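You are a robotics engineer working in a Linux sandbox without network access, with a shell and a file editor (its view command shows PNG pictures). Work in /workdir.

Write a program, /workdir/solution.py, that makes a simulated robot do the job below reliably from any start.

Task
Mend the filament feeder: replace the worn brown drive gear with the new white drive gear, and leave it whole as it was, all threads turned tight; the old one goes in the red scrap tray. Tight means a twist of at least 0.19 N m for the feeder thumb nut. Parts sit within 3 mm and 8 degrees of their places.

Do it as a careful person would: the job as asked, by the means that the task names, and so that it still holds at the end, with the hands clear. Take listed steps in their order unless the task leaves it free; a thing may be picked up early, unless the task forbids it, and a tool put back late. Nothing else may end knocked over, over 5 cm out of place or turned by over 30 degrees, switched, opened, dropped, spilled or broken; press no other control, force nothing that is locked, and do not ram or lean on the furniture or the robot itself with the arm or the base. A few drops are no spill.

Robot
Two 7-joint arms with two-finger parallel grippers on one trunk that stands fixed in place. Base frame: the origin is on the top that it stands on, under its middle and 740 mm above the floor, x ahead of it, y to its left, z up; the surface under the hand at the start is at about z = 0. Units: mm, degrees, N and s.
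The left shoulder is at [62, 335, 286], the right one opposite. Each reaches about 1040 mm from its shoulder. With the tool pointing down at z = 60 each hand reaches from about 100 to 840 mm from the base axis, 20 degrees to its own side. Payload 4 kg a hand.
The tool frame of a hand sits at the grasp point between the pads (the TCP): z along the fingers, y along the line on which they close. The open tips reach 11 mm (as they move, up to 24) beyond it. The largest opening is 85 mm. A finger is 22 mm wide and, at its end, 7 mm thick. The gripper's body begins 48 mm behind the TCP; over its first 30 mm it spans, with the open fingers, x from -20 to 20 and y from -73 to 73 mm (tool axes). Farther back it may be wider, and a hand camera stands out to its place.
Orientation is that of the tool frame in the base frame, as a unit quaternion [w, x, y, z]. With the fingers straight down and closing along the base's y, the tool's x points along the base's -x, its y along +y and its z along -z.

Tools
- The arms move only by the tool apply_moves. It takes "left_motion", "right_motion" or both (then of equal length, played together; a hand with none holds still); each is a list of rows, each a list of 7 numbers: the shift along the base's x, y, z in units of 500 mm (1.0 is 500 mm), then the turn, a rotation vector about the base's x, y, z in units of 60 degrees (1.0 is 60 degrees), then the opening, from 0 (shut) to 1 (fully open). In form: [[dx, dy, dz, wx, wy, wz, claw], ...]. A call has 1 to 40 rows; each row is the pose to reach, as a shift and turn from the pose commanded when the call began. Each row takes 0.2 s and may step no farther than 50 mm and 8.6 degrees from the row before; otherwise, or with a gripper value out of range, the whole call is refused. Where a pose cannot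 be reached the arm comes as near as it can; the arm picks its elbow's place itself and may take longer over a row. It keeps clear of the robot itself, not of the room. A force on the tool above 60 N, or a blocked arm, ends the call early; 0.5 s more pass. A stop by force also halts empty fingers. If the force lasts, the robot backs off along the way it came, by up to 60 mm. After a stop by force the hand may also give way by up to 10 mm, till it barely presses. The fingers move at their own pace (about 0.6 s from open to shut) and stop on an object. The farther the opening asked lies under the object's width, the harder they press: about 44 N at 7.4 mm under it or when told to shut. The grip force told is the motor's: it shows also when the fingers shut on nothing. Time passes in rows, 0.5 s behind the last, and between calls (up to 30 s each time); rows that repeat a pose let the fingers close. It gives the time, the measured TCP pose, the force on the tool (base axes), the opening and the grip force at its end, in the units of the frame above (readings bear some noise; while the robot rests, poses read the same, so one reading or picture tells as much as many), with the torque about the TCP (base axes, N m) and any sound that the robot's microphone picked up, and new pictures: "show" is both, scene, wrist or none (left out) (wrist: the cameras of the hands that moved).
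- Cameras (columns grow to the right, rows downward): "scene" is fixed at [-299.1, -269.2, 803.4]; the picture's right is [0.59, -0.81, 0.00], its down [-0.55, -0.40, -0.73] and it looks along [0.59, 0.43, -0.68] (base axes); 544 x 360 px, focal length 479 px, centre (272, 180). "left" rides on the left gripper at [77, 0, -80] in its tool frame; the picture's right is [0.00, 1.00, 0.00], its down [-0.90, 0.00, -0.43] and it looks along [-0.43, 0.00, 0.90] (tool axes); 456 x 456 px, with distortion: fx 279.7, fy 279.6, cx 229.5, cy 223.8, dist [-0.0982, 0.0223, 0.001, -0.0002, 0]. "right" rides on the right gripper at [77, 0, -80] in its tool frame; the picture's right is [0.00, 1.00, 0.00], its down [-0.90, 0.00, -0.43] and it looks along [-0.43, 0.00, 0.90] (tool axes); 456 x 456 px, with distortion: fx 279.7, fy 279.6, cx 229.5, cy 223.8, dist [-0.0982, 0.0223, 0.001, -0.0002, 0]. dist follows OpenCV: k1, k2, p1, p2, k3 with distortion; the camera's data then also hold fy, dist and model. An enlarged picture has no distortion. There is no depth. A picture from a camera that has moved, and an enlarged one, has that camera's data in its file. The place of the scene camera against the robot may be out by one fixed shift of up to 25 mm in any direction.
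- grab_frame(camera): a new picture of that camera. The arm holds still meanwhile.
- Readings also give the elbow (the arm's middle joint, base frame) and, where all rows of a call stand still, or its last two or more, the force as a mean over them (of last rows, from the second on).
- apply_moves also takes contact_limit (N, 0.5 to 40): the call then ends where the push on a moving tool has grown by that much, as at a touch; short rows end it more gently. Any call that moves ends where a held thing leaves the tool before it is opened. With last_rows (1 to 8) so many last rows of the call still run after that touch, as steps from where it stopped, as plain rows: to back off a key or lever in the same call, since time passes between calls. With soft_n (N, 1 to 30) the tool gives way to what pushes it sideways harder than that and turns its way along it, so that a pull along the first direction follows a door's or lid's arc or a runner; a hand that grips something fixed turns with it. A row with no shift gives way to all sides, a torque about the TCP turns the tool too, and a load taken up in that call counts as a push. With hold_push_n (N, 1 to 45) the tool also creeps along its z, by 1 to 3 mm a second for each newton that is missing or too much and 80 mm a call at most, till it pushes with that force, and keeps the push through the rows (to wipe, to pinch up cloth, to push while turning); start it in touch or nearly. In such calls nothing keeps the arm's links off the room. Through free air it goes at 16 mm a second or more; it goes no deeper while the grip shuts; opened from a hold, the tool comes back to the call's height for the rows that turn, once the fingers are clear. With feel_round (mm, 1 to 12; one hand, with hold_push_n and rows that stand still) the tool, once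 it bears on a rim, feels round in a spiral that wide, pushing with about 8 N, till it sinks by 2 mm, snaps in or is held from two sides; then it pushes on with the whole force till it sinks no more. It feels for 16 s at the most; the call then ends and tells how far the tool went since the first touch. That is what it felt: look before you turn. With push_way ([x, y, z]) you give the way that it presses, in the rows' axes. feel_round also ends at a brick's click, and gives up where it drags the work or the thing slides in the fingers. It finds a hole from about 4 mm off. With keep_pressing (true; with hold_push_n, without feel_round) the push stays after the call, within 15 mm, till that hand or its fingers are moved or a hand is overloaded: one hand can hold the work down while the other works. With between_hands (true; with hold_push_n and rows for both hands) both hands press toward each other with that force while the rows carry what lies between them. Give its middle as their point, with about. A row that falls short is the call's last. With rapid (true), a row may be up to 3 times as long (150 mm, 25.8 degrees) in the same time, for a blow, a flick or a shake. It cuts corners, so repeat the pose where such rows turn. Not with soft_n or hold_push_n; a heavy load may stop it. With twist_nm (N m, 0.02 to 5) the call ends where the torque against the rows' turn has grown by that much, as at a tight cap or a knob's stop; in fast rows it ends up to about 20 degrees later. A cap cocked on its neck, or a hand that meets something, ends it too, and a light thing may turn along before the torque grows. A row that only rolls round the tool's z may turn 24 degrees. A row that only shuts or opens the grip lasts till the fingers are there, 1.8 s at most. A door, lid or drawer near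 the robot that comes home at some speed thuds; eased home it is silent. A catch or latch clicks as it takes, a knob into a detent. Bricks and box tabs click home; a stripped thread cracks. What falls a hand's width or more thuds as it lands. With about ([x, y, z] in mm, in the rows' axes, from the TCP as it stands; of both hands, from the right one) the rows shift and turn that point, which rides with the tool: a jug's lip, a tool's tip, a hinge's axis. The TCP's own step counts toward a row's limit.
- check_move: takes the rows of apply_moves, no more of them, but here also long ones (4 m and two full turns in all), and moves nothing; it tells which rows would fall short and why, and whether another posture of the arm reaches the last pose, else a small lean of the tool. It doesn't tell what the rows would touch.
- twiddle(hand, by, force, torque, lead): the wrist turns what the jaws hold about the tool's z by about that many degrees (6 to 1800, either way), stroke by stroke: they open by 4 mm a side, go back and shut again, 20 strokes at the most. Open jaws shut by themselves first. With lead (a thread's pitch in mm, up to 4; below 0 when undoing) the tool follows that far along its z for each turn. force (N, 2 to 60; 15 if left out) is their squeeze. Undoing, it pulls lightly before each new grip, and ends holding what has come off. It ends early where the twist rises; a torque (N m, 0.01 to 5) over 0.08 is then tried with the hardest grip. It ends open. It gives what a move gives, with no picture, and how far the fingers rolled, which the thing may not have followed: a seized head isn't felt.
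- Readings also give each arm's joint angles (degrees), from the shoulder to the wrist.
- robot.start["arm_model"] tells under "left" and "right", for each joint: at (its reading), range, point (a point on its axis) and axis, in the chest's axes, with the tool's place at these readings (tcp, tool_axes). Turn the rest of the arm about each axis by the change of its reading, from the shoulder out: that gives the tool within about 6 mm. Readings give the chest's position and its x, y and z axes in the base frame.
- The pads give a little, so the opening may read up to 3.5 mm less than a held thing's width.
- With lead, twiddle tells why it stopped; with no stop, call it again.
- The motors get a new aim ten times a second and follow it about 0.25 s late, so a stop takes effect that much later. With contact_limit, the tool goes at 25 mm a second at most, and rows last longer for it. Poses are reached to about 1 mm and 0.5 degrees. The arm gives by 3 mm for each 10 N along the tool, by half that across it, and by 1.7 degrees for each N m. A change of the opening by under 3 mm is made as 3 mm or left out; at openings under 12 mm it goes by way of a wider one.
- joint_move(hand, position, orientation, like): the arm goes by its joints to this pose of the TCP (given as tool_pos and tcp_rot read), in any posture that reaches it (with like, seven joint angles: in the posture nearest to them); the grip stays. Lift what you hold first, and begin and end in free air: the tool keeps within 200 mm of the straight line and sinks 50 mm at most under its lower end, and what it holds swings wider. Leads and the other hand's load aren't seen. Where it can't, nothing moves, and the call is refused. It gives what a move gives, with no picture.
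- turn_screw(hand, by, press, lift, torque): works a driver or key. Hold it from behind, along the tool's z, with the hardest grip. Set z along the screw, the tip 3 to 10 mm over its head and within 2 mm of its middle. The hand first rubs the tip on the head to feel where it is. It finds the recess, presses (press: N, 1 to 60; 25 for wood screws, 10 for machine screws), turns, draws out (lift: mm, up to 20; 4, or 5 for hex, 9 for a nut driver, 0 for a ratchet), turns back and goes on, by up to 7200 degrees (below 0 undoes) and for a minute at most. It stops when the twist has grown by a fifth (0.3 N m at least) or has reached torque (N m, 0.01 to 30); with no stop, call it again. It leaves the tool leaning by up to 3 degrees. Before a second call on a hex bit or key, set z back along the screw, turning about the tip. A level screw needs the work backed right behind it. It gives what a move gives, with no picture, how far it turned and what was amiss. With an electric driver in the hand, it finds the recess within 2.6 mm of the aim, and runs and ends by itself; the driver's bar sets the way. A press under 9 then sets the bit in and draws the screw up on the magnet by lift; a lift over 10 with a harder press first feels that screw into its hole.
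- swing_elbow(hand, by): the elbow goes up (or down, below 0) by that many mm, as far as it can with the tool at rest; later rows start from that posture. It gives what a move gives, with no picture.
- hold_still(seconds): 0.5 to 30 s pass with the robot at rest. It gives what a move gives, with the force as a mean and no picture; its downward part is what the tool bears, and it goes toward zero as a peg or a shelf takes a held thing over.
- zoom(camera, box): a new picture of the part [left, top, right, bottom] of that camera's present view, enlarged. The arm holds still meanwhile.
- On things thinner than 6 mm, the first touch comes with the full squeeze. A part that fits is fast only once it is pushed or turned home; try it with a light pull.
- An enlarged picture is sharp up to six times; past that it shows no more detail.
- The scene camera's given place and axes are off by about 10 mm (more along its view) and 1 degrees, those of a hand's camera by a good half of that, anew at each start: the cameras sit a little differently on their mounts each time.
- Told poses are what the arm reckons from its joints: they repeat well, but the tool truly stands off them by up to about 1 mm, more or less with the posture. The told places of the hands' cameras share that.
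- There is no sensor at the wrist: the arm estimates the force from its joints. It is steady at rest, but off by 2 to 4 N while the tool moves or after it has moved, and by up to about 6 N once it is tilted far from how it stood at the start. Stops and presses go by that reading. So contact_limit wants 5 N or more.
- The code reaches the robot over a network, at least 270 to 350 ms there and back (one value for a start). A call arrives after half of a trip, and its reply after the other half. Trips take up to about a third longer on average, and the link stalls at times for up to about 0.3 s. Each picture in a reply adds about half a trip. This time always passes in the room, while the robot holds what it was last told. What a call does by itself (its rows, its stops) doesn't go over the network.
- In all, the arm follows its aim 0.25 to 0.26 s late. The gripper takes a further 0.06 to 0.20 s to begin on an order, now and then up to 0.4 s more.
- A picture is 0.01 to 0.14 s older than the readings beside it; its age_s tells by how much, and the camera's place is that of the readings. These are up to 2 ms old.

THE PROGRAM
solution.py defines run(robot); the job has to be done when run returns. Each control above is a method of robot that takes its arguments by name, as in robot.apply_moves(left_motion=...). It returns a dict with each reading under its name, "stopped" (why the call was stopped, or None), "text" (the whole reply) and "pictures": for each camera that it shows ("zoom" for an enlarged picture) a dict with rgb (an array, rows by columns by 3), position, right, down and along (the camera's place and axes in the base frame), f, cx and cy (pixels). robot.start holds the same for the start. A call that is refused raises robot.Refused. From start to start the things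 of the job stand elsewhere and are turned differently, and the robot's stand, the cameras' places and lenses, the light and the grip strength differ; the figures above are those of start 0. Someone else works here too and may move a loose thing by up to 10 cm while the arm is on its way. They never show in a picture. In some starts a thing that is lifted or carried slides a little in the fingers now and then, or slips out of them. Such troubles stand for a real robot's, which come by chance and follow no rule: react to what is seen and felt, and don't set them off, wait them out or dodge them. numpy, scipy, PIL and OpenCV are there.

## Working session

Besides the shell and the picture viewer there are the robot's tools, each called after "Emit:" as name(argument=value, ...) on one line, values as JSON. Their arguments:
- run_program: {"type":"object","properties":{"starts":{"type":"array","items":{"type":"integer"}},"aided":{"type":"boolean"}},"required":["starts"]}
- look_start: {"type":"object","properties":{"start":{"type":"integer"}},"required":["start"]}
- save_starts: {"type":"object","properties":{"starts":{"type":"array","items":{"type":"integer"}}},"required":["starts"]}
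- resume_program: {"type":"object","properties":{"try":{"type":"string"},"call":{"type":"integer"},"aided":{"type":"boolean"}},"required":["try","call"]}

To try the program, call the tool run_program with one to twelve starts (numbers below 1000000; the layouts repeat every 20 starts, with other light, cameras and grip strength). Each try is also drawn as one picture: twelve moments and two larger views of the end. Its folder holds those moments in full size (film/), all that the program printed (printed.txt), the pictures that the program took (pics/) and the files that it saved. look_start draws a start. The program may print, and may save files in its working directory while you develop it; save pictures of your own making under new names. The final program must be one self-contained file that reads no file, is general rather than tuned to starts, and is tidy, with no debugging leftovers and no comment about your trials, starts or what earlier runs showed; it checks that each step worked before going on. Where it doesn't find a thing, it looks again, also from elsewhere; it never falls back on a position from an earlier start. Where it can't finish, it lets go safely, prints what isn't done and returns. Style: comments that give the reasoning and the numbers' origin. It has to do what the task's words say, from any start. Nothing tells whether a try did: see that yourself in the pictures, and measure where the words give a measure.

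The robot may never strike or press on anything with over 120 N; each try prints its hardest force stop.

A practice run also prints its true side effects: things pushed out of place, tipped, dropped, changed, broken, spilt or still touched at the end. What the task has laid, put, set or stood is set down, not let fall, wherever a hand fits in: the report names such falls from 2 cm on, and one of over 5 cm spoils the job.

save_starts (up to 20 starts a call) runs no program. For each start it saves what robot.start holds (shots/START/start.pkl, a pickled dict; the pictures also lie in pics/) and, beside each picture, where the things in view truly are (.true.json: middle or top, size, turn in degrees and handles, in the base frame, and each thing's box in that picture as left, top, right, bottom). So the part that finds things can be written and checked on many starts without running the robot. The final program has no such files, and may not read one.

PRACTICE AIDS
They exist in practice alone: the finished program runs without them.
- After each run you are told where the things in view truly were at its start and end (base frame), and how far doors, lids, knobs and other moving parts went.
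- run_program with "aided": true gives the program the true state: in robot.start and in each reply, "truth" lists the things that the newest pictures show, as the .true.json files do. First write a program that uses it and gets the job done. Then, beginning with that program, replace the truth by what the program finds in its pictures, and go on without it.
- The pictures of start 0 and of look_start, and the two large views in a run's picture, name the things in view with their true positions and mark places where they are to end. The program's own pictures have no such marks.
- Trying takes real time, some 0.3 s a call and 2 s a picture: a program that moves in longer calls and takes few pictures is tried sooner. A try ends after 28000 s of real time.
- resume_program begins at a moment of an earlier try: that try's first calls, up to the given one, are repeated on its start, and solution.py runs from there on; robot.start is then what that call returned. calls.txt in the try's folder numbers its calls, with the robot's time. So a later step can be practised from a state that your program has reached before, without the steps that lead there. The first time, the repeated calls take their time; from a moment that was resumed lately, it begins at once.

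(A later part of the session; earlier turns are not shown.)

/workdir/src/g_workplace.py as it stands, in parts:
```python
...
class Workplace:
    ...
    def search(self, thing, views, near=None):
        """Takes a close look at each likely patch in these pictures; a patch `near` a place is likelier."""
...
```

```bash
cd /workdir/runs; sed -n '113,151p;195,229p' 025_start145/log.txt | cut -c1-220; echo ...; sed -n '250,345p' 025_start145/log.txt | cut -c1-200
```

```text
  726.6 c237 STEP 6
  726.6 c237 scrap
  726.6 c237   locate brown drive gear
  731.1 c240     = travel ([136.49, 29.59, 165.0] 89.89 0.00) J [55.0, 22.0, -30.0, 113.0, 14.0, 49.0, -2.0]
  732.5 c242     = accept True brown drive gear m0.44 mid [136.49, 29.59, 50.0] R(h90.0 t0.0) TRUE [([135.0, 30.0, 50.0], -90.0, 0)]
  736.0 c244   = travel ([136.49, 29.59, 82.0] 89.89 0) J [59.0, 29.0, -26.0, 118.0, 20.0, 38.0, -8.0]
  741.7 c248   = measure_hold True brown drive gear [0.26, 0.26] mid [0.33, -0.0, 31.8] lean -0.3 w 18.9 F 43 m0 2.95 TRUEHOLD [0.6, -0.9, 31.8] tilt 0
  741.7 c248   = grip post [135.83, 29.53, 0.0]
  741.7 c248   lift
  748.8 c251     = measure_hold True brown drive gear [0.35] mid [0.33, 0.0, 31.67] lean 0.5 w 18.9 F 43 m0 2.43 TRUEHOLD [0.4, -1.0, 31.8] tilt 0
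  748.8 c251   locate scrap tray
  755.2 c254     = travel ([251.37, -394.92, 177.9] 89.89 0.00) J [-2.0, -4.0, 16.0, 138.0, 2.0, 45.0, 107.0]
  756.6 c256     = accept True scrap tray m0.63 mid [250.25, -350.85, 14.0] R(h-90.1 t0.0) TRUE [([250.0, -350.0, 14.0], -90.0, 0)]
  756.6 c256   set_down .
  756.6 c257     check: right hand would fall short: row 2, 3, 4 (row 2: joint 4 at its end (1 is at the shoulder); short by 23.0 mm and 0.0 degrees; no clear posture reaches the last 
  756.6 c258     check: right hand would fall short: row 2, 3, 4 (row 2: joint 4 at its end (1 is at the shoulder); short by 31.0 mm and 10.0 degrees; no clear posture reaches the last
  756.6 c259     check: right hand would fall short: row 2, 3, 4 (row 2: joint 4 at its end (1 is at the shoulder); short by 31.0 mm and 9.0 degrees; no clear posture reaches the last 
  756.6 c260     check: right hand would fall short: row 3, 4, 5 (row 3: joint 4 at its end (1 is at the shoulder); short by 29.0 mm and 17.0 degrees; no clear posture reaches the last
  756.6 c261     check: right hand would fall short: row 3, 4, 5 (row 3: joint 4 at its end (1 is at the shoulder); short by 20.0 mm and 11.0 degrees; no clear posture reaches the last
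  756.6 c262     check: right hand would fall short: row 4, 5, 6 (row 4: joint 4 at its end (1 is at the shoulder); short by 22.0 mm and 19.0 degrees; no clear posture reaches the last
  756.6 c263     check: right hand would fall short: row 4, 5, 6 (row 4: joint 4 at its end (1 is at the shoulder); short by 22.0 mm and 24.0 degrees; no clear posture reaches the last
  756.6 c264     check: right hand would fall short: row 6, 7, 8, 9 (row 6: joint 4 at its end (1 is at the shoulder); short by 5.0 mm and 8.0 degrees; no clear posture reaches the las
  756.6 c265     check: right hand would fall short: row 5, 6, 7 (row 5: joint 4 at its end (1 is at the shoulder); short by 22.0 mm and 31.0 degrees; no clear posture reaches the last
  756.6 c266     check: right hand would fall short: row 6, 7, 8 (row 6: joint 4 at its end (1 is at the shoulder); short by 22.0 mm and 42.0 degrees; no clear posture reaches the last
  756.6 c267     check: right hand would fall short: row 6, 7, 8 (row 6: joint 4 at its end (1 is at the shoulder); short by 22.0 mm and 36.0 degrees; no clear posture reaches the last
  756.6 c268     check: right hand would fall short: row 2, 3, 4 (row 2: joint 4 at its end (1 is at the shoulder); short by 31.0 mm and 0.0 degrees; no clear posture reaches the last 
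  756.6 c269     check: right hand would fall short: row 2, 3, 4 (row 2: joint 4 at its end (1 is at the shoulder); short by 15.0 mm and 4.0 degrees; no clear posture reaches the last 
  756.6 c270     check: right hand would fall short: row 4 (row 4: joint 4 at its end (1 is at the shoulder); short by 8.0 mm and 0.0 degrees; no clear posture reaches the last pose fr
  767.6 c273     = travel ([255.23, -347.99, 58.32] 29.89 7.27) J [10.0, 20.0, 12.0, 145.0, -1.0, 22.0, 33.0]
  769.1 c275     = measure_hold True brown drive gear [0.42] mid [0.41, -0.01, 32.34] lean 0.1 w 18.9 F 43 m0 2.53 TRUEHOLD [0.2, -0.5, 32.2] tilt 7
  774.2 c278     apply_moves {'contact_limit': 6.5} [255.4, -347.6, 52.8] w 18.9 F [-0.8, 0.7, 0.9] T [-0.05, -0.29, 0.11] touch
  775.7 c279   locate brown drive gear
  778.9 c281     = travel ([250.56, -426.7, 145.9] 89.89 0.00) J [-96.0, 25.0, -87.0, 138.0, 36.0, 46.0, 72.0]
  780.3 c283     = accept True brown drive gear m0.60 mid [250.31, -350.95, 20.0] R(h42.6 t0.0) TRUE [([250.0, -350.0, 20.0], -150.0, 0)]
  780.3 c283   locate scrap tray
  784.2 c284     swing_elbow [250.2, -426.6, 145.6] [-64.4, 5.6, -39.8, 138.6, 6.4, 37.4, 109.7]
  786.0 c286     = travel ([250.61, -394.91, 177.9] 89.89 0.00) J [-64.0, -3.0, -42.0, 136.0, -3.0, 46.0, 114.0]
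  787.4 c288     = accept True scrap tray m0.63 mid [250.37, -350.58, 14.0] R(h-90.1 t0.0) TRUE [([250.0, -350.0, 14.0], -90.0, 0)]
  787.4 c288 STEP 7
  886.8 c356   press thrust bearing 30
  889.3 c357     swing_elbow [136.4, 29.4, 165.2] [-95.6, -18.9, -166.8, 113.2, -5.7, 48.5, 21.9]
  891.0 c359     = travel ([135.83, 29.53, 109.93] 89.89 0.00) J [-91.0, -24.0, -161.0, 117.0, -12.0, 41.0, 27.0]
  893.1 c360     apply_moves {'contact_limit': 6.5} [135.6, 29.6, 108.9] w 13.1 F [0.2, 1.1, 1.9] T [-0.18, 0.0, -0.03] touch
  896.5 c361     apply_moves {'hold_push_n': 30} [135.8, 29.6, 97.8] w 13.6 F [-2.3, -5.7, 29.6] T [-0.36, 0.0, 0.06] touch
  899.4 c363   press thrust bearing 45
  901.1 c364     swing_elbow [136.1, 29.1, 119.6] [-90.3, -24.5, -159.4, 116.8, -13.1, 40.8, 29.1]
  902.5 c366     = travel ([135.83, 29.53, 103.0] 89.89 0.00) J [-90.0, -25.0, -160.0, 117.0, -14.0, 40.0, 30.0]
  905.0 c367     apply_moves {'contact_limit': 6.5} [135.8, 29.4, 97.9] w 13.1 F [-0.6, 0.1, 2.1] T [-0.03, -0.22, 0.01] touch
  908.3 c368     apply_moves {'hold_push_n': 45} [136.0, 29.5, 97.7] w 12.5 F [-2.6, -10.6, 45.3] T [-0.22, -0.13, 0.05] touch
  910.2 c369     apply_moves {} [135.9, 29.9, 97.8] w 13.6 F [0.2, 0.9, 0.3] T [-0.17, -0.05, 0.0] ['stopped in row 2 (right hand): the held thing left the tool; the commanded pose is now the measured one']
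  910.2 c369     TROUBLE stopped in row 2 (right hand): the held thing left the tool; the commanded pose is now the measured one
  910.2 c369 free_hand
  911.7 c370 put_on thrust bearing
  911.7 c370   locate thrust bearing
  913.3 c371     swing_elbow [136.1, 30.0, 128.0] [-88.8, -23.9, -157.9, 115.8, -12.7, 42.7, 28.4]
  915.3 c373     = travel ([135.83, 29.53, 165.0] 89.89 0.00) J [-83.0, -21.0, -151.0, 113.0, -13.0, 50.0, 29.0]
  916.7 c375     = accept True thrust bearing m0.62 mid [135.83, 29.53, 69.91] R(h83.9 t0.0) TRUE [([135.0, 30.0, 69.0], -90.0, 0)]
  919.3 c376   swing_elbow [136.2, 29.4, 164.9] [-99.1, -18.7, -171.6, 113.4, -3.3, 48.2, 19.0]
  920.8 c378   = travel ([135.83, 29.53, 165.0] 89.89 0.00) J [-100.0, -19.0, -172.0, 113.0, -4.0, 48.0, 20.0]
  922.3 c380   = accept True thrust bearing m0.61 mid [135.83, 29.53, 69.94] R(h83.9 t0.0) TRUE [([135.0, 30.0, 69.0], -90.0, 0)]
  922.3 c380   press thrust bearing 30
  924.1 c381     swing_elbow [135.7, 29.2, 164.6] [-99.7, -18.7, -171.8, 113.4, -4.2, 48.3, 20.1]
  925.8 c383     = travel ([135.83, 29.53, 103.0] 89.89 0.00) J [-91.0, -25.0, -161.0, 117.0, -13.0, 40.0, 28.0]
  928.5 c384     apply_moves {'contact_limit': 6.5} [135.7, 29.6, 97.9] w 12.8 F [0.3, 0.4, 1.7] T [-0.01, -0.1, -0.03] touch
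  931.7 c385     apply_moves {'hold_push_n': 30} [135.9, 29.6, 97.7] w 12.8 F [-1.1, -5.9, 28.0] T [-0.18, -0.03, -0.02] touch
  934.4 c387   press thrust bearing 45
  935.9 c388     swing_elbow [136.2, 29.9, 112.8] [-90.3, -25.5, -159.6, 116.9, -13.4, 39.9, 29.0]
  937.5 c390     = travel ([135.83, 29.53, 103.0] 89.89 0.00) J [-91.0, -25.0, -160.0, 117.0, -14.0, 40.0, 30.0]
  940.0 c391     apply_moves {'contact_limit': 6.5} [135.3, 28.8, 98.0] w 12.8 F [0.1, -0.1, 1.9] T [-0.05, -0.15, 0.02] touch
  943.3 c392     apply_moves {'hold_push_n': 45} [135.9, 28.9, 97.6] w 13.6 F [-2.7, -11.1, 44.8] T [-0.22, -0.14, 0.04] touch
  948.6 c396   swing_elbow [136.7, 28.2, 112.1] [-93.7, -24.7, -163.4, 117.9, -11.7, 38.5, 28.1]
  951.1 c398   = travel ([135.83, 29.53, 165.0] 89.89 0.00) J [-82.0, -21.0, -150.0, 113.0, -13.0, 50.0, 29.0]
  952.5 c400   = accept True thrust bearing m0.61 mid [135.83, 29.53, 69.69] R(h83.9 t0.0) TRUE [([135.0, 30.0, 70.0], -90.0, 0)]
  952.5 c400 STEP 9
...
  994.7 c431 STEP 10
  994.7 c431 put_on thumb nut by the gear
  994.7 c431   locate thumb nut by the gear
  997.0 c432     swing_elbow [136.4, 50.7, 165.5] [-90.5, -21.5, -160.9, 109.6, -9.1, 50.0, 24.2]
  999.5 c434     = travel ([250.4, -95.87, 123.9] 89.89 0.00) J [-106.0, -19.0, -145.0, 128.0, -18.0, 38.0, 63.0]
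 1000.9 c436     = accept False thumb nut by the gear m0.32 mid [250.9, -19.17, 7.0] R(h93.0 t0.0) TRUE [([169.0, 201.0, 7.0], 87.0, 0), ([250.0, -19.0, 7.0], 91.0, 0)]
 1003.8 c437     swing_elbow [249.7, -95.8, 123.2] [-119.7, -17.1, -162.8, 127.9, -8.5, 36.0, 52.6]
 1005.9 c439     = travel ([250.52, -35.87, 249.9] 89.89 0.00) J [-99.0, -12.0, -147.0, 106.0, -7.0, 64.0, 44.0]
 1005.9 c440     = whole [250.8, -36.2, 249.7] [-99.0, -12.0, -147.0, 106.0, -7.0, 64.0, 44.0]
 1007.9 c441     swing_elbow [250.9, -35.9, 249.8] [-98.9, -11.8, -146.8, 106.1, -6.8, 64.6, 44.1]
 1012.5 c443     = travel ([235.86, -11.93, 249.9] -30.11 0.00) J [-79.0, -18.0, -125.0, 104.0, -15.0, 67.0, -71.0]
 1012.5 c444     = whole [235.4, -11.8, 250.2] [-79.0, -18.0, -125.0, 104.0, -15.0, 67.0, -71.0]
 1012.5 c444     search thumb nut by the gear . [250.1, -19.67, 0.0]
 1014.7 c445       swing_elbow [235.6, -11.8, 250.4] [-87.9, -14.8, -137.0, 104.0, -10.8, 65.4, -75.3]
 1019.2 c447       = travel ([252.3, -94.2, 123.9] 89.89 0.00) J [-110.0, -19.0, -151.0, 127.0, -14.0, 38.0, 59.0]
 1020.6 c449       = accept False thumb nut by the gear m0.32 mid [250.07, -19.07, 7.0] R(h92.7 t0.0) TRUE [([169.0, 201.0, 7.0], 87.0, 0), ([250.0, -19.0, 7.0], 91.0, 0)]
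 1023.8 c450       swing_elbow [252.6, -94.7, 123.9] [-128.0, -16.8, -172.9, 127.5, -3.2, 35.9, 46.9]
 1025.7 c452       = travel ([164.3, -50.2, 179.26] 89.89 0.00) J [-93.0, -10.0, -154.0, 123.0, -6.0, 48.0, 32.0]
 1027.1 c454       = accept False thumb nut by the gear m0.21 mid [164.66, 18.92, 62.36] R(h99.0 t0.0) TRUE [([169.0, 201.0, 7.0], 87.0, 0), ([250.0, -19.0, 7.0], 91.0, 0)]
 1029.5 c455       swing_elbow [164.2, -49.9, 179.1] [-93.1, -10.3, -154.6, 122.7, -6.0, 48.1, 32.0]
 1031.2 c457       = travel ([162.3, -50.2, 179.26] 89.89 0.00) J [-92.0, -10.0, -155.0, 123.0, -6.0, 48.0, 31.0]
 1032.6 c459       = accept False thumb nut by the gear m0.20 mid [164.56, 18.47, 62.36] R(h99.4 t0.0) TRUE [([169.0, 201.0, 7.0], 87.0, 0), ([250.0, -19.0, 7.0], 91.0, 0)]
 1035.0 c460       swing_elbow [162.2, -50.1, 179.4] [-92.3, -9.9, -154.6, 123.2, -5.5, 47.6, 31.0]
 1038.6 c463       = travel ([92.36, -45.84, 223.9] 119.89 0.00) J [-76.0, -4.0, -153.0, 120.0, -2.0, 57.0, 44.0]
 1040.0 c465       = accept False thumb nut by the gear m0.15 mid [61.53, 16.86, 7.0] R(h107.7 t0.0) TRUE [([169.0, 201.0, 7.0], 87.0, 0), ([250.0, -19.0, 7.0], 91.0, 0)]
 1040.0 c465       see_lying thumb nut by the gear [252.0, -18.0, 0.0]
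 1042.1 c466         swing_elbow [92.2, -45.7, 223.3] [-76.0, -4.2, -153.0, 119.5, -2.3, 56.9, 44.2]
 1044.7 c468         = travel ([252.43, -26.76, 295.5] 89.89 0.00) J [-89.0, -12.0, -135.0, 99.0, -9.0, 73.0, 46.0]
 1049.2 c471         swing_elbow [252.5, -27.2, 294.9] [-119.9, -8.4, -172.4, 99.7, -1.2, 72.1, 37.6]
 1053.7 c473         = travel ([244.2, -14.0, 95.5] -30.11 0.00) J [-92.0, -32.0, -135.0, 118.0, -34.0, 43.0, -53.0]
 1057.4 c476         swing_elbow [244.0, -13.9, 96.2] [-102.5, -28.5, -150.9, 118.4, -22.2, 38.1, -63.8]
 1066.2 c479         = travel ([259.37, -13.24, 95.5] 209.89 0.00) J [-114.0, -28.0, -164.0, 117.0, -12.0, 37.0, 168.0]
 1067.6 c481         any_pose 4.7s near [252.0, -18.0, 7.0]
 1067.6 c481         = accept True thumb nut by the gear m0.41 mid [251.7, -19.37, 8.37] R(h125.1 t5.5) TRUE [([169.0, 201.0, 7.0], 87.0, 0), ([250.0, -19.0, 7.0], 91.0, 0)]
 1074.1 c482   swing_elbow [258.5, -13.6, 95.3] [-113.6, -27.7, -163.7, 117.2, -12.2, 36.6, 167.9]
 1078.0 c484   = travel ([251.6, -19.15, 33.68] 114.79 0) J [-98.0, -36.0, -142.0, 120.0, -38.0, 36.0, 97.0]
 1084.0 c488   = measure_hold True thumb nut by the gear [0.51] mid [-0.6, 0.0, 24.53] lean -0.9 w 24.8 F 43 m0 2.94 TRUEHOLD [0.2, -1.6, 25.9] tilt 0
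 1084.0 c488   = grip post [135.64, -22.72, 0.0]
 1084.0 c488   lift
 1087.5 c491     = measure_hold True thumb nut by the gear [0.53] mid [-0.6, 0.0, 24.95] lean -0.5 w 24.8 F 43 m0 2.67 TRUEHOLD [0.8, -1.4, 26.0] tilt 0
 1087.5 c491   set_down .
 1090.3 c492     swing_elbow [251.5, -19.1, 43.0] [-113.2, -34.1, -163.2, 121.5, -21.0, 26.9, 80.9]
 1094.8 c496     = travel ([250.0, -19.24, 37.95] 89.89 0.00) J [-104.0, -35.0, -150.0, 121.0, -33.0, 32.0, 68.0]
 1096.2 c498     = measure_hold True thumb nut by the gear [0.54] mid [-0.6, 0.0, 25.69] lean -0.8 w 24.8 F 42 m0 2.83 TRUEHOLD [-0.0, -1.2, 26.5] tilt 0
 1101.4 c501     apply_moves {'contact_limit': 6.5} [250.4, -19.0, 33.1] w 24.8 F [0.2, 1.6, 1.8] T [-0.2, -0.1, 0.08] touch
 1102.9 c502   locate thumb nut by the gear
 1104.5 c503     swing_elbow [250.4, -19.0, 33.2] [-109.5, -36.3, -158.6, 121.2, -27.4, 27.3, 61.6]
 1107.5 c506     = travel ([250.74, -96.23, 123.9] 89.89 0.00) J [-107.0, -19.0, -147.0, 127.0, -17.0, 38.0, 62.0]
 1108.9 c508     = accept False thumb nut by the gear m0.31 mid [250.8, -19.34, 7.0] R(h104.2 t0.0) TRUE [([169.0, 201.0, 7.0], 87.0, 0), ([249.0, -19.0, 7.0], 66.0, 0)]
 1112.1 c509     swing_elbow [251.0, -95.3, 124.2] [-124.8, -16.7, -168.9, 127.7, -5.6, 36.1, 49.7]
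 1114.2 c511     = travel ([250.86, -36.23, 249.9] 89.89 0.00) J [-100.0, -11.0, -148.0, 107.0, -7.0, 64.0, 44.0]
 1114.2 c512     = whole [250.0, -36.6, 250.4] [-100.0, -11.0, -148.0, 107.0, -7.0, 64.0, 44.0]
 1116.3 c513     swing_elbow [250.0, -36.8, 250.0] [-100.4, -11.2, -148.5, 106.6, -6.7, 64.1, 44.3]
 1120.9 c515     = travel ([236.2, -12.29, 249.9] -30.11 0.00) J [-82.0, -17.0, -128.0, 104.0, -14.0, 66.0, -71.0]
 1120.9 c516     = whole [236.5, -12.5, 249.6] [-82.0, -17.0, -128.0, 104.0, -14.0, 66.0, -71.0]
 1120.9 c516     search thumb nut by the gear . [250.44, -20.03, 0.0]
 1123.2 c517       swing_elbow [236.5, -12.5, 249.8] [-88.8, -14.7, -137.7, 104.1, -10.8, 65.3, -75.1]
 1127.7 c519       = travel ([252.3, -96.2, 123.9] 89.89 0.00) J [-111.0, -18.0, -152.0, 127.0, -14.0, 38.0, 60.0]
 1129.1 c521       = accept False thumb nut by the gear m0.33 mid [250.65, -19.17, 7.0] R(h103.7 t0.0) TRUE [([169.0, 201.0, 7.0], 87.0, 0), ([249.0, -19.0, 7.0], 66.0, 0)]
 1131.7 c522       swing_elbow [252.5, -95.6, 123.8] [-110.9, -18.4, -151.5, 127.1, -14.4, 37.5, 59.5]
 1133.7 c524       = travel ([164.3, -50.2, 179.26] 89.89 0.00) J [-88.0, -10.0, -149.0, 123.0, -7.0, 48.0, 33.0]
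 1135.1 c526       = accept False thumb nut by the gear m0.21 mid [165.11, 18.68, 62.36] R(h116.7 t0.0) TRUE [([169.0, 201.0, 7.0], 87.0, 0), ([249.0, -19.0, 7.0], 66.0, 0)]
 1137.7 c527       swing_elbow [164.2, -50.4, 179.4] [-88.3, -10.4, -149.4, 123.0, -7.0, 47.8, 32.9]
 1139.3 c529       = travel ([162.3, -50.2, 179.26] 89.89 0.00) J [-88.0, -11.0, -150.0, 123.0, -7.0, 48.0, 34.0]
 1140.7 c531       = accept False thumb nut by the gear m0.20 mid [165.04, 18.89, 62.36] R(h117.5 t0.0) TRUE [([169.0, 201.0, 7.0], 87.0, 0), ([249.0, -19.0, 7.0], 66.0, 0)]
 1143.2 c532       swing_elbow [162.9, -50.0, 179.5] [-88.5, -10.6, -149.6, 122.7, -7.4, 48.4, 33.6]
 1146.6 c535       = travel ([94.36, -47.84, 223.9] 119.89 0.00) J [-76.0, -4.0, -153.0, 120.0, -2.0, 57.0, 44.0]
 1148.1 c537       = accept False thumb nut by the gear m0.15 mid [61.22, 17.64, 7.0] R(h108.4 t0.0) TRUE [([169.0, 201.0, 7.0], 87.0, 0), ([249.0, -19.0, 7.0], 66.0, 0)]
 1148.1 c537       see_lying thumb nut by the gear [252.0, -20.0, 0.0]
 1150.3 c538         swing_elbow [93.9, -47.3, 223.5] [-75.8, -4.1, -152.8, 119.6, -1.8, 57.0, 44.0]
 1154.0 c541         = travel ([252.43, -28.76, 295.5] 89.89 0.00) J [-89.0, -12.0, -134.0, 99.0, -9.0, 73.0, 46.0]
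 1157.2 c544         swing_elbow [253.1, -29.3, 295.1] [-88.9, -11.4, -134.5, 99.1, -8.9, 73.2, 46.3]
 1161.7 c546         = travel ([244.2, -16.0, 95.5] -30.11 0.00) J [-83.0, -38.0, -121.0, 118.0, -44.0, 50.0, -42.0]
 1166.0 c549         swing_elbow [244.1, -16.5, 95.5] [-107.5, -27.5, -157.5, 118.6, -17.2, 37.1, -68.7]
 1174.9 c552         = travel ([259.37, -15.24, 95.5] 209.89 0.00) J [-114.0, -28.0, -163.0, 117.0, -12.0, 37.0, 169.0]
 1176.3 c554         any_pose 5.4s near [252.0, -20.0, 7.0]
 1176.3 c554         = accept True thumb nut by the gear m0.53 mid [251.02, -18.92, 7.0] R(h-112.3 t0.0) TRUE [([169.0, 201.0, 7.0], 87.0, 0), ([249.0, -19.0, 7.0], 66.0, 0)]
 1183.5 c555   swing_elbow [259.4, -16.1, 94.9] [-113.6, -27.8, -163.3, 117.2, -12.5, 37.1, 168.5]
 1188.3 c557   = travel ([251.02, -18.92, 28.0] 89.89 0) J [-95.0, -39.0, -137.0, 120.0, -45.0, 38.0, 78.0]
 1193.8 c561   = measure_hold True thumb nut by the gear [0.46, 0.46] mid [-1.8, 0.0, 21.79] lean -1.8 w 24.8 F 43 m0 2.52 TRUEHOLD [-0.5, -0.9, 21.8] tilt 0
 1193.8 c561   = grip post [135.64, -22.72, 0.0]
 1193.8 c561   lift
 1198.7 c564     = measure_hold True thumb nut by the gear [0.44, 0.44] mid [-1.8, 0.0, 21.99] lean -0.2 w 24.8 F 43 m0 2.57 TRUEHOLD [0.0, -1.2, 21.7] tilt 0
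 1198.7 c564   slide_on thumb nut by the gear
 1202.7 c565     swing_elbow [251.2, -19.1, 38.6] [-112.8, -34.8, -162.6, 121.4, -22.4, 26.6, 57.3]
 1207.0 c568     = travel ([135.64, -20.69, 114.49] 89.92 0.00) J [-83.0, -20.0, -148.0, 124.0, -17.0, 39.0, 36.0]
 1208.4 c570     = measure_hold True thumb nut by the gear [0.43, 0.43] mid [-1.8, 0.0, 21.64] lean -0.1 w 24.8 F 43 m0 2.19 TRUEHOLD [-0.6, -0.2, 21.5] tilt 0
 1208.4 c570     TROUBLE the thumb nut by the gear has slid too far in the fingers
 1208.4 c570 free_hand
 1212.5 c571   set_down .
 1214.5 c572     swing_elbow [135.4, -20.1, 146.7] [-98.1, -15.6, -168.2, 122.9, -4.2, 42.1, 22.6]
 1218.3 c575     = travel ([250.0, -18.0, 34.64] 89.89 0.00) J [-107.0, -34.0, -155.0, 121.0, -29.0, 30.0, 63.0]
 1219.8 c577     = measure_hold True thumb nut by the gear [0.46, 0.46] mid [-1.8, 0.0, 21.97] lean -0.0 w 24.8 F 43 m0 2.08 TRUEHOLD [0.1, -0.7, 21.9] tilt 0
 1227.0 c580     apply_moves {'contact_limit': 6.5} [250.5, -17.7, 28.7] w 24.8 F [-0.4, 1.0, 0.5] T [-0.21, -0.13, 0.12] touch
 1230.4 c582 put_on thumb nut by the gear
 1230.4 c582   locate thumb nut by the gear
```

```bash
cd /workdir/runs; sed -n '228,345p' 025_start165/log.txt | cut -c1-200
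```

```text
  938.9 c402 STEP 10
  938.9 c402 put_on thumb nut by the gear
  938.9 c402   locate thumb nut by the gear
  941.2 c403     swing_elbow [134.9, 49.8, 164.9] [-90.4, -21.7, -161.0, 109.4, -8.9, 50.5, 24.1]
  943.6 c405     = travel ([239.97, -96.73, 124.25] 89.94 0.00) J [-104.0, -18.0, -146.0, 128.0, -17.0, 38.0, 60.0]
  945.0 c407     = accept True thumb nut by the gear m0.38 mid [240.91, -17.63, 7.0] R(h93.0 t0.0) TRUE [([171.0, 202.0, 7.0], 88.0, 0), ([241.0, -19.0, 7.0], 91.0, 0)]
  948.1 c408   swing_elbow [239.5, -96.6, 124.5] [-122.6, -16.0, -168.1, 128.9, -5.6, 35.8, 48.5]
  950.1 c410   = travel ([240.91, -17.63, 28.0] 89.94 0) J [-108.0, -34.0, -159.0, 122.0, -24.0, 29.0, 58.0]
  955.8 c414   = measure_hold True thumb nut by the gear [0.44, 0.44] mid [-1.64, 0.0, 21.3] lean -1.7 w 24.7 F 37 m0 1.85 TRUEHOLD [-1.0, -0.2, 21.2] tilt 0
  955.8 c414   = grip post [134.82, -22.2, 0.0]
  955.8 c414   lift
  960.6 c417     = measure_hold True thumb nut by the gear [0.44, 0.44] mid [-1.64, 0.0, 21.4] lean -0.2 w 24.7 F 37 m0 1.90 TRUEHOLD [-1.2, -0.2, 21.2] tilt 0
  960.6 c417   slide_on thumb nut by the gear
  964.1 c418     swing_elbow [241.4, -17.8, 38.3] [-114.1, -34.3, -166.3, 122.3, -18.3, 25.2, 52.0]
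  967.9 c421     = travel ([134.82, -20.35, 113.89] 89.92 0.00) J [-84.0, -20.0, -150.0, 125.0, -16.0, 39.0, 34.0]
  969.3 c423     = measure_hold True thumb nut by the gear [0.43, 0.43] mid [-1.64, 0.0, 21.1] lean -0.1 w 24.7 F 37 m0 1.56 TRUEHOLD [-1.4, -0.2, 21.5] tilt 0
  976.5 c427     apply_moves {'contact_limit': 6.5} [134.7, -20.7, 113.0] w 24.7 F [2.7, 0.0, 3.1] T [0.05, 0.28, 0.18] touch
  976.5 c427   = slide_on foot [134.66, -22.51, 84.9]
 1039.2 c428   twiddle {'hand': 'right', 'by': 900, 'force': 15, 'lead': 1.0, 'torque': 0.3} [135.1, -22.3, 111.1] w 37.2 F [1.8, 0.3, -1.2] T [-0.11, 0.18, 0.16] ['fingers rolled: 681.0']
 1042.1 c431   = accept True thumb nut by the gear m0.61 mid [134.82, -22.2, 90.06] R(h95.6 t0.0) TRUE [([171.0, 202.0, 7.0], 88.0, 0), ([135.0, -22.0, 90.0], 147.0, 0)]
 1124.7 c433   twiddle {'hand': 'right', 'by': 900, 'force': 15, 'lead': 1.0, 'torque': 0.3} [135.4, -22.5, 107.7] w 36.5 F [1.0, 1.6, -0.5] T [-0.4, 0.1, 0.1] ['fingers rolled: 886.0']
 1127.8 c436   = accept True thumb nut by the gear m0.61 mid [134.82, -22.2, 87.7] R(h101.1 t0.0) TRUE [([171.0, 202.0, 7.0], 88.0, 0), ([135.0, -22.0, 87.0], -9.0, 0)]
 1191.7 c438   twiddle {'hand': 'right', 'by': 900, 'force': 15, 'lead': 1.0, 'torque': 0.3} [134.6, -21.4, 107.4] w 36.5 F [1.2, -0.1, 1.0] T [-0.19, 0.15, 0.11] ['fingers rolled: 609.0', 'stopped: t
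 1194.6 c441   = accept True thumb nut by the gear m0.61 mid [134.82, -22.2, 85.77] R(h109.5 t0.0) TRUE [([171.0, 202.0, 7.0], 88.0, 0), ([135.0, -22.0, 86.0], 89.0, 0)]
 1205.5 c443   twiddle {'hand': 'right', 'by': 90, 'force': 60, 'lead': 1.0, 'torque': 0.45} [134.3, -22.1, 107.2] w 37.7 F [2.1, 0.8, 1.5] T [-0.33, 0.17, 0.0] ['fingers rolled: 90.0']
 1208.3 c446   = accept True thumb nut by the gear m0.66 mid [134.82, -22.2, 86.91] R(h117.7 t0.0) TRUE [([171.0, 202.0, 7.0], 88.0, 0), ([135.0, -22.0, 86.0], 79.0, 0)]
 1231.0 c448   twiddle {'hand': 'right', 'by': 900, 'force': 15, 'lead': 1.0, 'torque': 0.3} [134.4, -21.9, 107.8] w 37.2 F [1.4, -1.4, 0.3] T [0.02, 0.03, 0.1] ['fingers rolled: 1.0', 'stopped: the t
 1233.9 c451   = accept True thumb nut by the gear m0.58 mid [134.82, -22.2, 86.63] R(h117.6 t0.0) TRUE [([171.0, 202.0, 7.0], 88.0, 0), ([135.0, -22.0, 86.0], 79.0, 0)]
 1246.0 c453   twiddle {'hand': 'right', 'by': 90, 'force': 60, 'lead': 1.0, 'torque': 0.45} [134.4, -21.9, 107.2] w 36.5 F [2.6, 0.3, 1.5] T [-0.22, 0.31, 0.07] ['fingers rolled: 90.0']
 1248.9 c456   = accept True thumb nut by the gear m0.65 mid [134.82, -22.2, 85.67] R(h116.3 t0.0) TRUE [([171.0, 202.0, 7.0], 88.0, 0), ([135.0, -22.0, 86.0], 78.0, 0)]
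 1255.7 c460   swing_elbow [135.1, -22.5, 107.0] [-81.2, -23.2, -145.3, 126.2, -22.7, 36.4, 60.3]
 1257.8 c462   = travel ([134.82, -22.2, 165.0] 89.94 0.00) J [-72.0, -17.0, -136.0, 121.0, -16.0, 48.0, 35.0]
 1259.2 c464   = accept True thumb nut by the gear m0.67 mid [134.82, -22.2, 85.29] R(h116.3 t0.0) TRUE [([171.0, 202.0, 7.0], 88.0, 0), ([135.0, -22.0, 86.0], 78.0, 0)]
 1259.2 c464 STEP 11
 1259.2 c464 put_on thumb nut by the wheel
 1259.2 c464   locate thumb nut by the wheel
 1261.8 c465     swing_elbow [135.2, -21.9, 165.1] [-83.6, -14.7, -151.0, 121.1, -9.2, 46.5, 28.5]
 1264.1 c467     = travel ([169.32, 123.92, 124.25] 89.94 0.00) J [-88.0, -36.0, -151.0, 97.0, -21.0, 54.0, 35.0]
 1265.5 c469     = accept False thumb nut by the wheel m0.34 mid [169.54, 202.61, 7.0] R(h107.8 t0.0) TRUE [([171.0, 202.0, 7.0], 88.0, 0), ([135.0, -22.0, 86.0], 78.0, 0)]
 1268.6 c470     swing_elbow [168.6, 123.7, 124.5] [-94.8, -34.0, -162.2, 97.1, -12.9, 51.3, 27.8]
 1270.7 c472     = travel ([169.38, 183.92, 250.25] 89.94 0.00) J [-87.0, -34.0, -148.0, 73.0, -18.0, 77.0, 28.0]
 1270.7 c473     = whole [169.5, 183.6, 250.0] [-87.0, -34.0, -148.0, 73.0, -18.0, 77.0, 28.0]
 1272.9 c474     swing_elbow [169.7, 183.4, 249.8] [-93.6, -32.8, -160.3, 73.4, -10.8, 75.5, 22.8]
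 1277.5 c476     = travel ([155.91, 210.26, 250.25] -30.06 0.00) J [-77.0, -43.0, -126.0, 67.0, -34.0, 85.0, -85.0]
 1277.5 c477     = whole [155.9, 211.2, 250.3] [-77.0, -43.0, -126.0, 67.0, -34.0, 85.0, -85.0]
 1277.5 c477     search thumb nut by the wheel . [170.25, 200.98, 0.0]
 1280.7 c478       swing_elbow [156.0, 210.9, 250.0] [-92.0, -36.2, -159.8, 67.3, -11.9, 78.3, -98.9]
 1285.2 c480       = travel ([169.07, 124.94, 124.25] 89.94 0.00) J [-88.0, -35.0, -152.0, 97.0, -20.0, 53.0, 33.0]
 1286.6 c482       = accept False thumb nut by the wheel m0.36 mid [169.55, 202.52, 7.0] R(h107.8 t0.0) TRUE [([171.0, 202.0, 7.0], 88.0, 0), ([135.0, -22.0, 86.0], 78.0, 0)]
 1289.7 c483       swing_elbow [168.9, 125.1, 124.5] [-91.3, -34.6, -157.3, 97.0, -15.8, 51.6, 30.1]
 1289.7 c484       check: right hand would fall short: row 4, 5, 6, 7 (row 4: the arm would meet the robot's body; short by 17.0 mm and 0.0 degrees; no clear posture reaches the last pos
 1289.7 c485       check: right hand would fall short: row 4, 5, 6, 7 (row 4: the arm would meet the robot's body; short by 29.0 mm and 3.0 degrees; no clear posture reaches the last pos
 1289.7 c486       check: right hand would fall short: row 4, 5, 6 (row 4: the arm would meet the robot's body; short by 17.0 mm and 2.0 degrees; no clear posture reaches the last pose f
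 1289.7 c487       check: right hand would fall short: row 4, 5, 6, 7 (row 4: the arm would meet the robot's body; short by 12.0 mm and 2.0 degrees; no clear posture reaches the last pos
 1289.7 c488       check: right hand would fall short: row 4, 5, 6 (row 4: the arm would meet the robot's body; short by 18.0 mm and 5.0 degrees; no clear posture reaches the last pose f
 1289.7 c489       check: right hand would fall short: row 4, 5, 6, 7 (row 4: the arm would meet the robot's body; short by 18.0 mm and 5.0 degrees; no clear posture reaches the last pos
 1289.7 c490       check: right hand would fall short: row 5, 6, 7 (row 5: the arm would meet the robot's body; short by 19.0 mm and 8.0 degrees; no clear posture reaches the last pose f
 1289.7 c491       check: right hand would fall short: row 5, 6, 7 (row 5: the arm would meet the robot's body; short by 98.0 mm and 38.0 degrees; no clear posture reaches the last pose 
 1289.7 c492       check: right hand would fall short: row 5, 6, 7 (row 5: the arm would meet the robot's body; short by 21.0 mm and 14.0 degrees; no clear posture reaches the last pose 
 1289.7 c493       check: right hand would fall short: row 6, 7, 8 (row 6: the arm would meet the robot's body; short by 32.0 mm and 24.0 degrees; no clear posture reaches the last pose 
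 1289.7 c494       check: right hand would fall short: row 6, 7, 8, 9 (row 6: the arm would meet the robot's body; short by 12.0 mm and 9.0 degrees; no clear posture reaches the last pos
 1289.7 c495       check: right hand would fall short: row 5, 6, 7 (row 5: the arm would meet the robot's body; short by 100.0 mm and 39.0 degrees; no clear posture reaches the last pose
 1289.7 c496       check: right hand would fall short: row 4, 5, 6, 7 (row 4: the arm would meet the robot's body; short by 18.0 mm and 3.0 degrees; no clear posture reaches the last pos
 1289.7 c497       check: right hand would fall short: row 4, 5, 6, 7 (row 4: the arm would meet the robot's body; short by 21.0 mm and 6.0 degrees; no clear posture reaches the last pos
 1289.7 c498       check: right hand would fall short: row 4, 5, 6, 7 (row 4: the arm would meet the robot's body; short by 32.0 mm and 3.0 degrees; no clear posture reaches the last pos
 1289.7 c499       check: right hand would fall short: row 4, 5, 6, 7 (row 4: the arm would meet the robot's body; short by 22.0 mm and 0.0 degrees; no clear posture reaches the last pos
 1289.7 c499       TROUBLE the hand has no room there or does not reach
 1297.6 c500       swing_elbow [169.0, 125.0, 124.4] [-98.0, -33.5, -167.5, 97.3, -8.5, 50.2, 23.7]
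 1297.6 c501       check: right hand would fall short: row 2, 3, 4 (row 2: the arm would meet the other arm; short by 26.0 mm and 0.0 degrees; no clear posture reaches the last pose from
 1297.6 c502       check: right hand would fall short: row 3, 4, 5 (row 3: the arm would meet the other arm; short by 33.0 mm and 7.0 degrees; no clear posture reaches the last pose from
 1297.6 c503       check: right hand would fall short: row 2, 3, 4 (row 2: the arm would meet the other arm; short by 23.0 mm and 6.0 degrees; no clear posture reaches the last pose from
 1297.6 c504       check: right hand would fall short: row 3, 4, 5 (row 3: the arm would meet the other arm; short by 33.0 mm and 15.0 degrees; no clear posture reaches the last pose fro
 1297.6 c505       check: right hand would fall short: row 3, 4, 5, 6 (row 3: the arm would meet the other arm; short by 7.0 mm and 4.0 degrees; no clear posture reaches the last pose fr
 1297.6 c506       check: right hand would fall short: row 3, 4, 5, 6 (row 3: the arm would meet the other arm; short by 35.0 mm and 20.0 degrees; no clear posture reaches the last pose 
 1303.9 c509       = travel ([103.07, 222.94, 324.25] 89.94 0.00) J [-82.0, -38.0, -147.0, 54.0, -19.0, 93.0, 18.0]
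 1305.2 c511       = accept False thumb nut by the wheel m0.08 mid [98.7, 307.94, 7.0] R(h113.7 t0.0) TRUE [([171.0, 202.0, 7.0], 88.0, 0), ([135.0, -22.0, 86.0], 78.0, 0)]
 1307.8 c512       swing_elbow [103.3, 223.3, 323.8] [-85.7, -36.4, -154.9, 54.0, -14.4, 92.3, 15.5]
 1311.7 c514       = travel ([135.06, -0.93, 224.25] 179.94 0.00) J [-80.0, -11.0, -148.0, 112.0, -7.0, 59.0, 115.0]
 1313.1 c516       = accept False thumb nut by the wheel m0.11 mid [66.85, -2.13, 7.0] R(h123.5 t0.0) TRUE [([171.0, 202.0, 7.0], 88.0, 0), ([135.0, -22.0, 86.0], 78.0, 0)]
 1313.1 c516       see_lying thumb nut by the wheel [170.0, 202.0, 0.0]
 1315.3 c517         swing_elbow [135.2, -1.2, 224.5] [-80.3, -11.5, -148.4, 111.6, -7.2, 58.9, 115.2]
 1319.2 c519         = travel ([169.14, 192.38, 295.85] 89.94 0.00) J [-82.0, -37.0, -135.0, 64.0, -25.0, 88.0, 32.0]
 1323.0 c522         swing_elbow [168.9, 192.3, 295.7] [-90.6, -33.6, -153.6, 64.4, -14.1, 85.1, 24.3]
 1327.7 c524         = travel ([162.1, 207.56, 95.85] -30.06 0.00) J [-80.0, -51.0, -136.0, 81.0, -37.0, 64.0, -80.0]
 1331.9 c527         swing_elbow [162.4, 208.0, 95.8] [-94.6, -44.6, -164.5, 81.5, -13.1, 55.5, -96.8]
 1339.9 c530         = travel ([179.62, 201.14, 95.85] 179.94 0.00) J [-89.0, -46.0, -151.0, 82.0, -24.0, 58.0, 124.0]
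 1341.2 c532         any_pose 10.5s near [170.0, 202.0, 7.0]
 1341.2 c532         = accept True thumb nut by the wheel m0.58 mid [169.85, 202.35, 7.0] R(h-0.1 t0.0) TRUE [([171.0, 202.0, 7.0], 88.0, 0), ([135.0, -22.0, 86.0], 78.0, 0)]
 1352.5 c533   swing_elbow [179.7, 200.9, 95.9] [-102.1, -43.6, -174.5, 82.5, -4.5, 54.1, 108.7]
 1357.6 c536   = travel ([169.85, 202.35, 28.0] 89.94 0) J [-82.0, -54.0, -139.0, 83.0, -38.0, 58.0, 42.0]
 1363.0 c540   = measure_hold True thumb nut by the wheel [0.4, 0.43] mid [-0.91, 0.0, 20.6] lean -1.7 w 24.7 F 37 m0 1.76 TRUEHOLD [0.3, 0.1, 20.6] tilt 0
 1363.0 c540   = grip post [134.78, 122.3, 0.0]
 1363.0 c540   lift
 1368.6 c543     = measure_hold True thumb nut by the wheel [0.44, 0.44] mid [-0.91, 0.0, 20.45] lean 0.3 w 24.7 F 37 m0 1.41 TRUEHOLD [-0.7, 0.1, 20.7] tilt 0
 1368.6 c543   slide_on thumb nut by the wheel
 1373.7 c544     swing_elbow [168.9, 201.7, 37.5] [-98.6, -48.9, -170.2, 84.7, -9.9, 47.5, 22.0]
 1377.5 c547     = travel ([134.78, 123.4, 112.95] 90.16 0.00) J [-82.0, -35.0, -148.0, 99.0, -22.0, 52.0, 32.0]
 1378.9 c549     = measure_hold True thumb nut by the wheel [0.42, 0.42] mid [-0.91, -0.0, 20.43] lean 0.1 w 24.7 F 37 m0 1.88 TRUEHOLD [0.3, 0.5, 20.9] tilt 0
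 1387.1 c553     apply_moves {'contact_limit': 6.5} [134.6, 122.6, 112.0] w 24.5 F [1.2, 1.2, 2.0] T [-0.24, 0.31, 0.17] touch
 1387.1 c553   = slide_on foot [134.6, 121.47, 84.57]
 1451.5 c554   twiddle {'hand': 'right', 'by': 900, 'force': 15, 'lead': 1.0, 'torque': 0.3} [135.1, 122.2, 108.9] w 36.5 F [0.8, 0.2, 1.3] T [-0.1, 0.07, 0.13] ['fingers rolled: 565.0']
 1454.4 c557   = accept True thumb nut by the wheel m0.60 mid [134.78, 122.3, 91.34] R(h0.1 t0.0) TRUE [([135.0, 122.0, 90.0], -128.0, 0), ([135.0, -22.0, 86.0], 78.0, 0)]
 1530.8 c561   twiddle {'hand': 'right', 'by': 900, 'force': 15, 'lead': 1.0, 'torque': 0.3} [135.5, 122.4, 108.9] w 37.7 F [0.1, 0.5, 0.8] T [-0.2, -0.13, 0.09] ['fingers rolled: 654.0']
 1533.6 c564   = accept True thumb nut by the wheel m0.61 mid [134.78, 122.3, 89.38] R(h11.4 t0.0) TRUE [([135.0, 122.0, 88.0], -63.0, 0), ([135.0, -22.0, 86.0], 78.0, 0)]
 1607.4 c566   twiddle {'hand': 'right', 'by': 900, 'force': 15, 'lead': 1.0, 'torque': 0.3} [134.8, 122.1, 107.8] w 37.7 F [0.1, -0.9, 1.7] T [0.02, 0.02, 0.12] ['fingers rolled: 691.0']
 1610.2 c569   = accept True thumb nut by the wheel m0.67 mid [134.78, 122.3, 87.67] R(h22.0 t0.0) TRUE [([135.0, 122.0, 86.0], -34.0, 0), ([135.0, -22.0, 86.0], 78.0, 0)]
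 1658.2 c571   twiddle {'hand': 'right', 'by': 900, 'force': 15, 'lead': 1.0, 'torque': 0.3} [134.8, 122.1, 107.8] w 37.7 F [1.2, 0.8, 1.6] T [-0.31, 0.06, -0.02] ['fingers rolled: 249.0', 'stopped: t
 1661.2 c574   = accept True thumb nut by the wheel m0.56 mid [134.78, 122.3, 86.61] R(h25.1 t0.0) TRUE [([135.0, 122.0, 86.0], 59.0, 0), ([135.0, -22.0, 86.0], 78.0, 0)]
 1690.0 c576   twiddle {'hand': 'right', 'by': 90, 'force': 60, 'lead': 1.0, 'torque': 0.45} [134.7, 122.2, 107.7] w 37.7 F [0.6, 0.7, 2.5] T [-0.17, 0.05, 0.01] ['fingers rolled: 79.0', 'stopped: the
 1692.9 c579   = accept True thumb nut by the wheel m0.62 mid [134.78, 122.3, 86.3] R(h37.4 t0.0) TRUE [([135.0, 122.0, 86.0], 53.0, 0), ([135.0, -22.0, 86.0], 78.0, 0)]
 1696.8 c581   swing_elbow [134.8, 121.9, 107.2] [-90.5, -34.6, -162.0, 100.3, -13.9, 47.3, 44.4]
 1698.7 c583   = travel ([134.78, 122.3, 165.0] 89.94 0.00) J [-81.0, -31.0, -148.0, 96.0, -19.0, 58.0, 29.0]
 1700.1 c585   = accept True thumb nut by the wheel m0.61 mid [134.78, 122.3, 86.32] R(h37.4 t0.0) TRUE [([135.0, 122.0, 86.0], 53.0, 0), ([135.0, -22.0, 86.0], 78.0, 0)]
 1700.1 c585 STEP 12
 1700.1 c585 put_on feed wheel
 1700.1 c585   locate feed wheel
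 1702.6 c586     swing_elbow [134.6, 122.4, 165.6] [-87.6, -30.0, -157.9, 95.9, -12.9, 56.7, 24.0]
 1704.8 c588     = travel ([250.17, -6.86, 129.25] 89.94 0.00) J [-101.0, -26.0, -148.0, 114.0, -19.0, 45.0, 53.0]
```

```bash
cd /workdir; cat dev/anyeval.py; cat dev/anyset.py; cat > /tmp/stat.py <<'EOF'
import glob,re,collections
d=collections.defaultdict(list)
for f in sorted(glob.glob('/workdir/runs/02[35]_*/log.txt')):
    for l in open(f):
        m=re.search(r'accept (\w+) (.*?) m([\d.]+) mid \[(.*?)\].*TRUE (.*)',l)
        if not m: continue
        mid=eval(m[4]); tr=eval(m[5])
        if not tr: continue
        e=min(((mid[0]-t[0][0])**2+(mid[1]-t[0][1])**2)**.5 for t in tr)
        name=m[2].split(' by')[0]
        d[(name,'table' if mid[2]<25 else 'mounted', 'right' if e<4 else 'wrong')].append((float(m[3]),f.split('/')[3][-3:]))
for k in sorted(d):
    v=sorted(d[k]); print(k,len(v),v[:6] if k[2]=='right' else v[-5:], 'median',v[len(v)//2][0])
EOF
python3 /tmp/stat.py
```

```text
import pickle, sys, time, cv2, numpy as np
exec(''.join(open('/workdir/src/'+f).read() for f in ('a_head.py','b_geometry.py','c_view.py','d_parts.py','e_bench.py')))
pos,neg=pickle.load(open('/tmp/anyset.pkl','rb'))
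cases={**{str(i):c for i,c in enumerate(pos)},**{'n%d'%i:c for i,c in enumerate(neg)}}
tiles=[]
for k in (sys.argv[1:] or cases):
    run,n,shape,views,near,t=cases[k]; shape=globals()[shape]
    views=[View(p,m) for p,m in views]; t0=time.time()
    m,p,R=any_pose(shape,views,near)
    print(k,run[-3:],n,cases[k][2],'m%.2f'%m,np.round(p+R@shape.middle,1),'t%.0f'%tilt(R),'| true',t and (t['centre'],t['tilt']),'%.1fs'%(time.time()-t0))
    row=[]
    for v in views[-2:]:
        im=cv2.resize((255*(v.rgb/255.)**0.7).astype('uint8'),(300,300))
        for q in v.project(shape.seen_from(v,p,R).placed(p,R).points)*300/v.rgb.shape[0]: cv2.circle(im,tuple(int(x) for x in q),0,(0,255,0),-1)
        row.append(im)
    cv2.putText(row[0],k,(4,16),0,0.6,(255,0,0),2); tiles.append(np.hstack(row))
while len(tiles)%2: tiles.append(0*tiles[0])
cv2.imwrite('/workdir/pics/a.png',np.vstack([np.hstack(tiles[i:i+2]) for i in range(0,min(len(tiles),8),2)])[...,::-1])
import pickle, glob, numpy as np, sys
KEY={'GEAR':'drive gear','WHEEL':'wheel','NUT':'nut','BEARING':'bearing','COVER':'cover','TRAY':'tray'}
pos,neg=[],[]
for f in sorted(glob.glob('/workdir/runs/*/any.pkl')):
    run=f.split('/')[-2]
    A=pickle.load(open(f,'rb'))
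    if not A: continue
    P=pickle.load(open(f.replace('any','pics'),'rb'))
    seen=[]
    for n,shape,views,near,truth in A:
        T=[t for m,p,tr in P if n-14<=m<=n and tr for t in tr if KEY[shape] in t['name'] and 'centre' in t]
        T=[t for t in T if np.linalg.norm(np.array(t['centre'])-near)<45]
        key=(shape,*np.round(near/10), T[-1]['tilt'] if T else None)
        if key in seen: continue
        seen.append(key)
        (pos if T else neg).append((run,n,shape,views,near,T[-1] if T else None))
pickle.dump((pos,neg),open('/tmp/anyset.pkl','wb'))
for i,c in enumerate(pos): print(i,c[0],c[1],c[2],len(c[3]),np.round(c[4]),c[5]['centre'],c[5]['tilt'])
print(len(neg),[(c[0][-3:],c[1],c[2][0],np.round(c[4]).astype(int).tolist()) for c in neg][:60])
('brown drive gear', 'mounted', 'right') 21 [(0.37, '142'), (0.37, '157'), (0.38, '146'), (0.39, '119'), (0.39, '140'), (0.4, '112')] median 0.41
('brown drive gear', 'table', 'right') 36 [(0.53, '143'), (0.53, '157'), (0.54, '143'), (0.57, '108'), (0.57, '140'), (0.57, '157')] median 0.59
('feed wheel', 'mounted', 'right') 73 [(0.53, '142'), (0.53, '157'), (0.54, '140'), (0.54, '145'), (0.54, '146'), (0.54, '146')] median 0.61
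('feed wheel', 'table', 'right') 20 [(0.41, '145'), (0.44, '146'), (0.44, '149'), (0.44, '157'), (0.45, '140'), (0.45, '149')] median 0.48
('feed wheel', 'table', 'wrong') 1 [(0.03, '149')] median 0.03
('gear cover', 'mounted', 'right') 43 [(0.65, '105'), (0.65, '140'), (0.65, '142'), (0.65, '157'), (0.66, '157'), (0.67, '115')] median 0.69
('gear cover', 'table', 'right') 27 [(0.6, '142'), (0.6, '142'), (0.61, '142'), (0.61, '142'), (0.62, '142'), (0.63, '142')] median 0.74
('gear cover', 'table', 'wrong') 121 [(0.35, '141'), (0.35, '141'), (0.35, '141'), (0.35, '141'), (0.37, '141')] median 0.28
('scrap tray', 'table', 'right') 70 [(0.57, '115'), (0.57, '118'), (0.61, '105'), (0.61, '105'), (0.61, '105'), (0.61, '105')] median 0.63
('scrap tray', 'table', 'wrong') 1 [(0.74, '141')] median 0.74
('thrust bearing', 'mounted', 'right') 123 [(0.6, '140'), (0.6, '157'), (0.61, '115'), (0.61, '115'), (0.61, '116'), (0.61, '142')] median 0.66
('thrust bearing', 'table', 'right') 20 [(0.8, '145'), (0.8, '157'), (0.81, '115'), (0.81, '165'), (0.82, '112'), (0.82, '140')] median 0.83
('thumb nut', 'mounted', 'right') 339 [(0.14, '140'), (0.17, '140'), (0.2, '102'), (0.22, '102'), (0.33, '140'), (0.54, '104')] median 0.65
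('thumb nut', 'mounted', 'wrong') 8 [(0.2, '145'), (0.2, '145'), (0.2, '145'), (0.21, '145'), (0.21, '145')] median 0.2
('thumb nut', 'table', 'right') 54 [(0.3, '145'), (0.3, '145'), (0.3, '145'), (0.31, '145'), (0.31, '145'), (0.32, '145')] median 0.41
('thumb nut', 'table', 'wrong') 50 [(0.15, '102'), (0.15, '145'), (0.15, '145'), (0.16, '102'), (0.16, '102')] median 0.14
('white drive gear', 'mounted', 'right') 26 [(0.4, '157'), (0.42, '140'), (0.43, '112'), (0.43, '118'), (0.43, '119'), (0.43, '146')] median 0.46
('white drive gear', 'table', 'right') 44 [(0.54, '154'), (0.55, '110'), (0.55, '110'), (0.55, '113'), (0.55, '146'), (0.55, '154')] median 0.58
('white drive gear', 'table', 'wrong') 6 [(0.07, '116'), (0.08, '115'), (0.09, '104'), (0.1, '112'), (0.11, '104')] median 0.09
```

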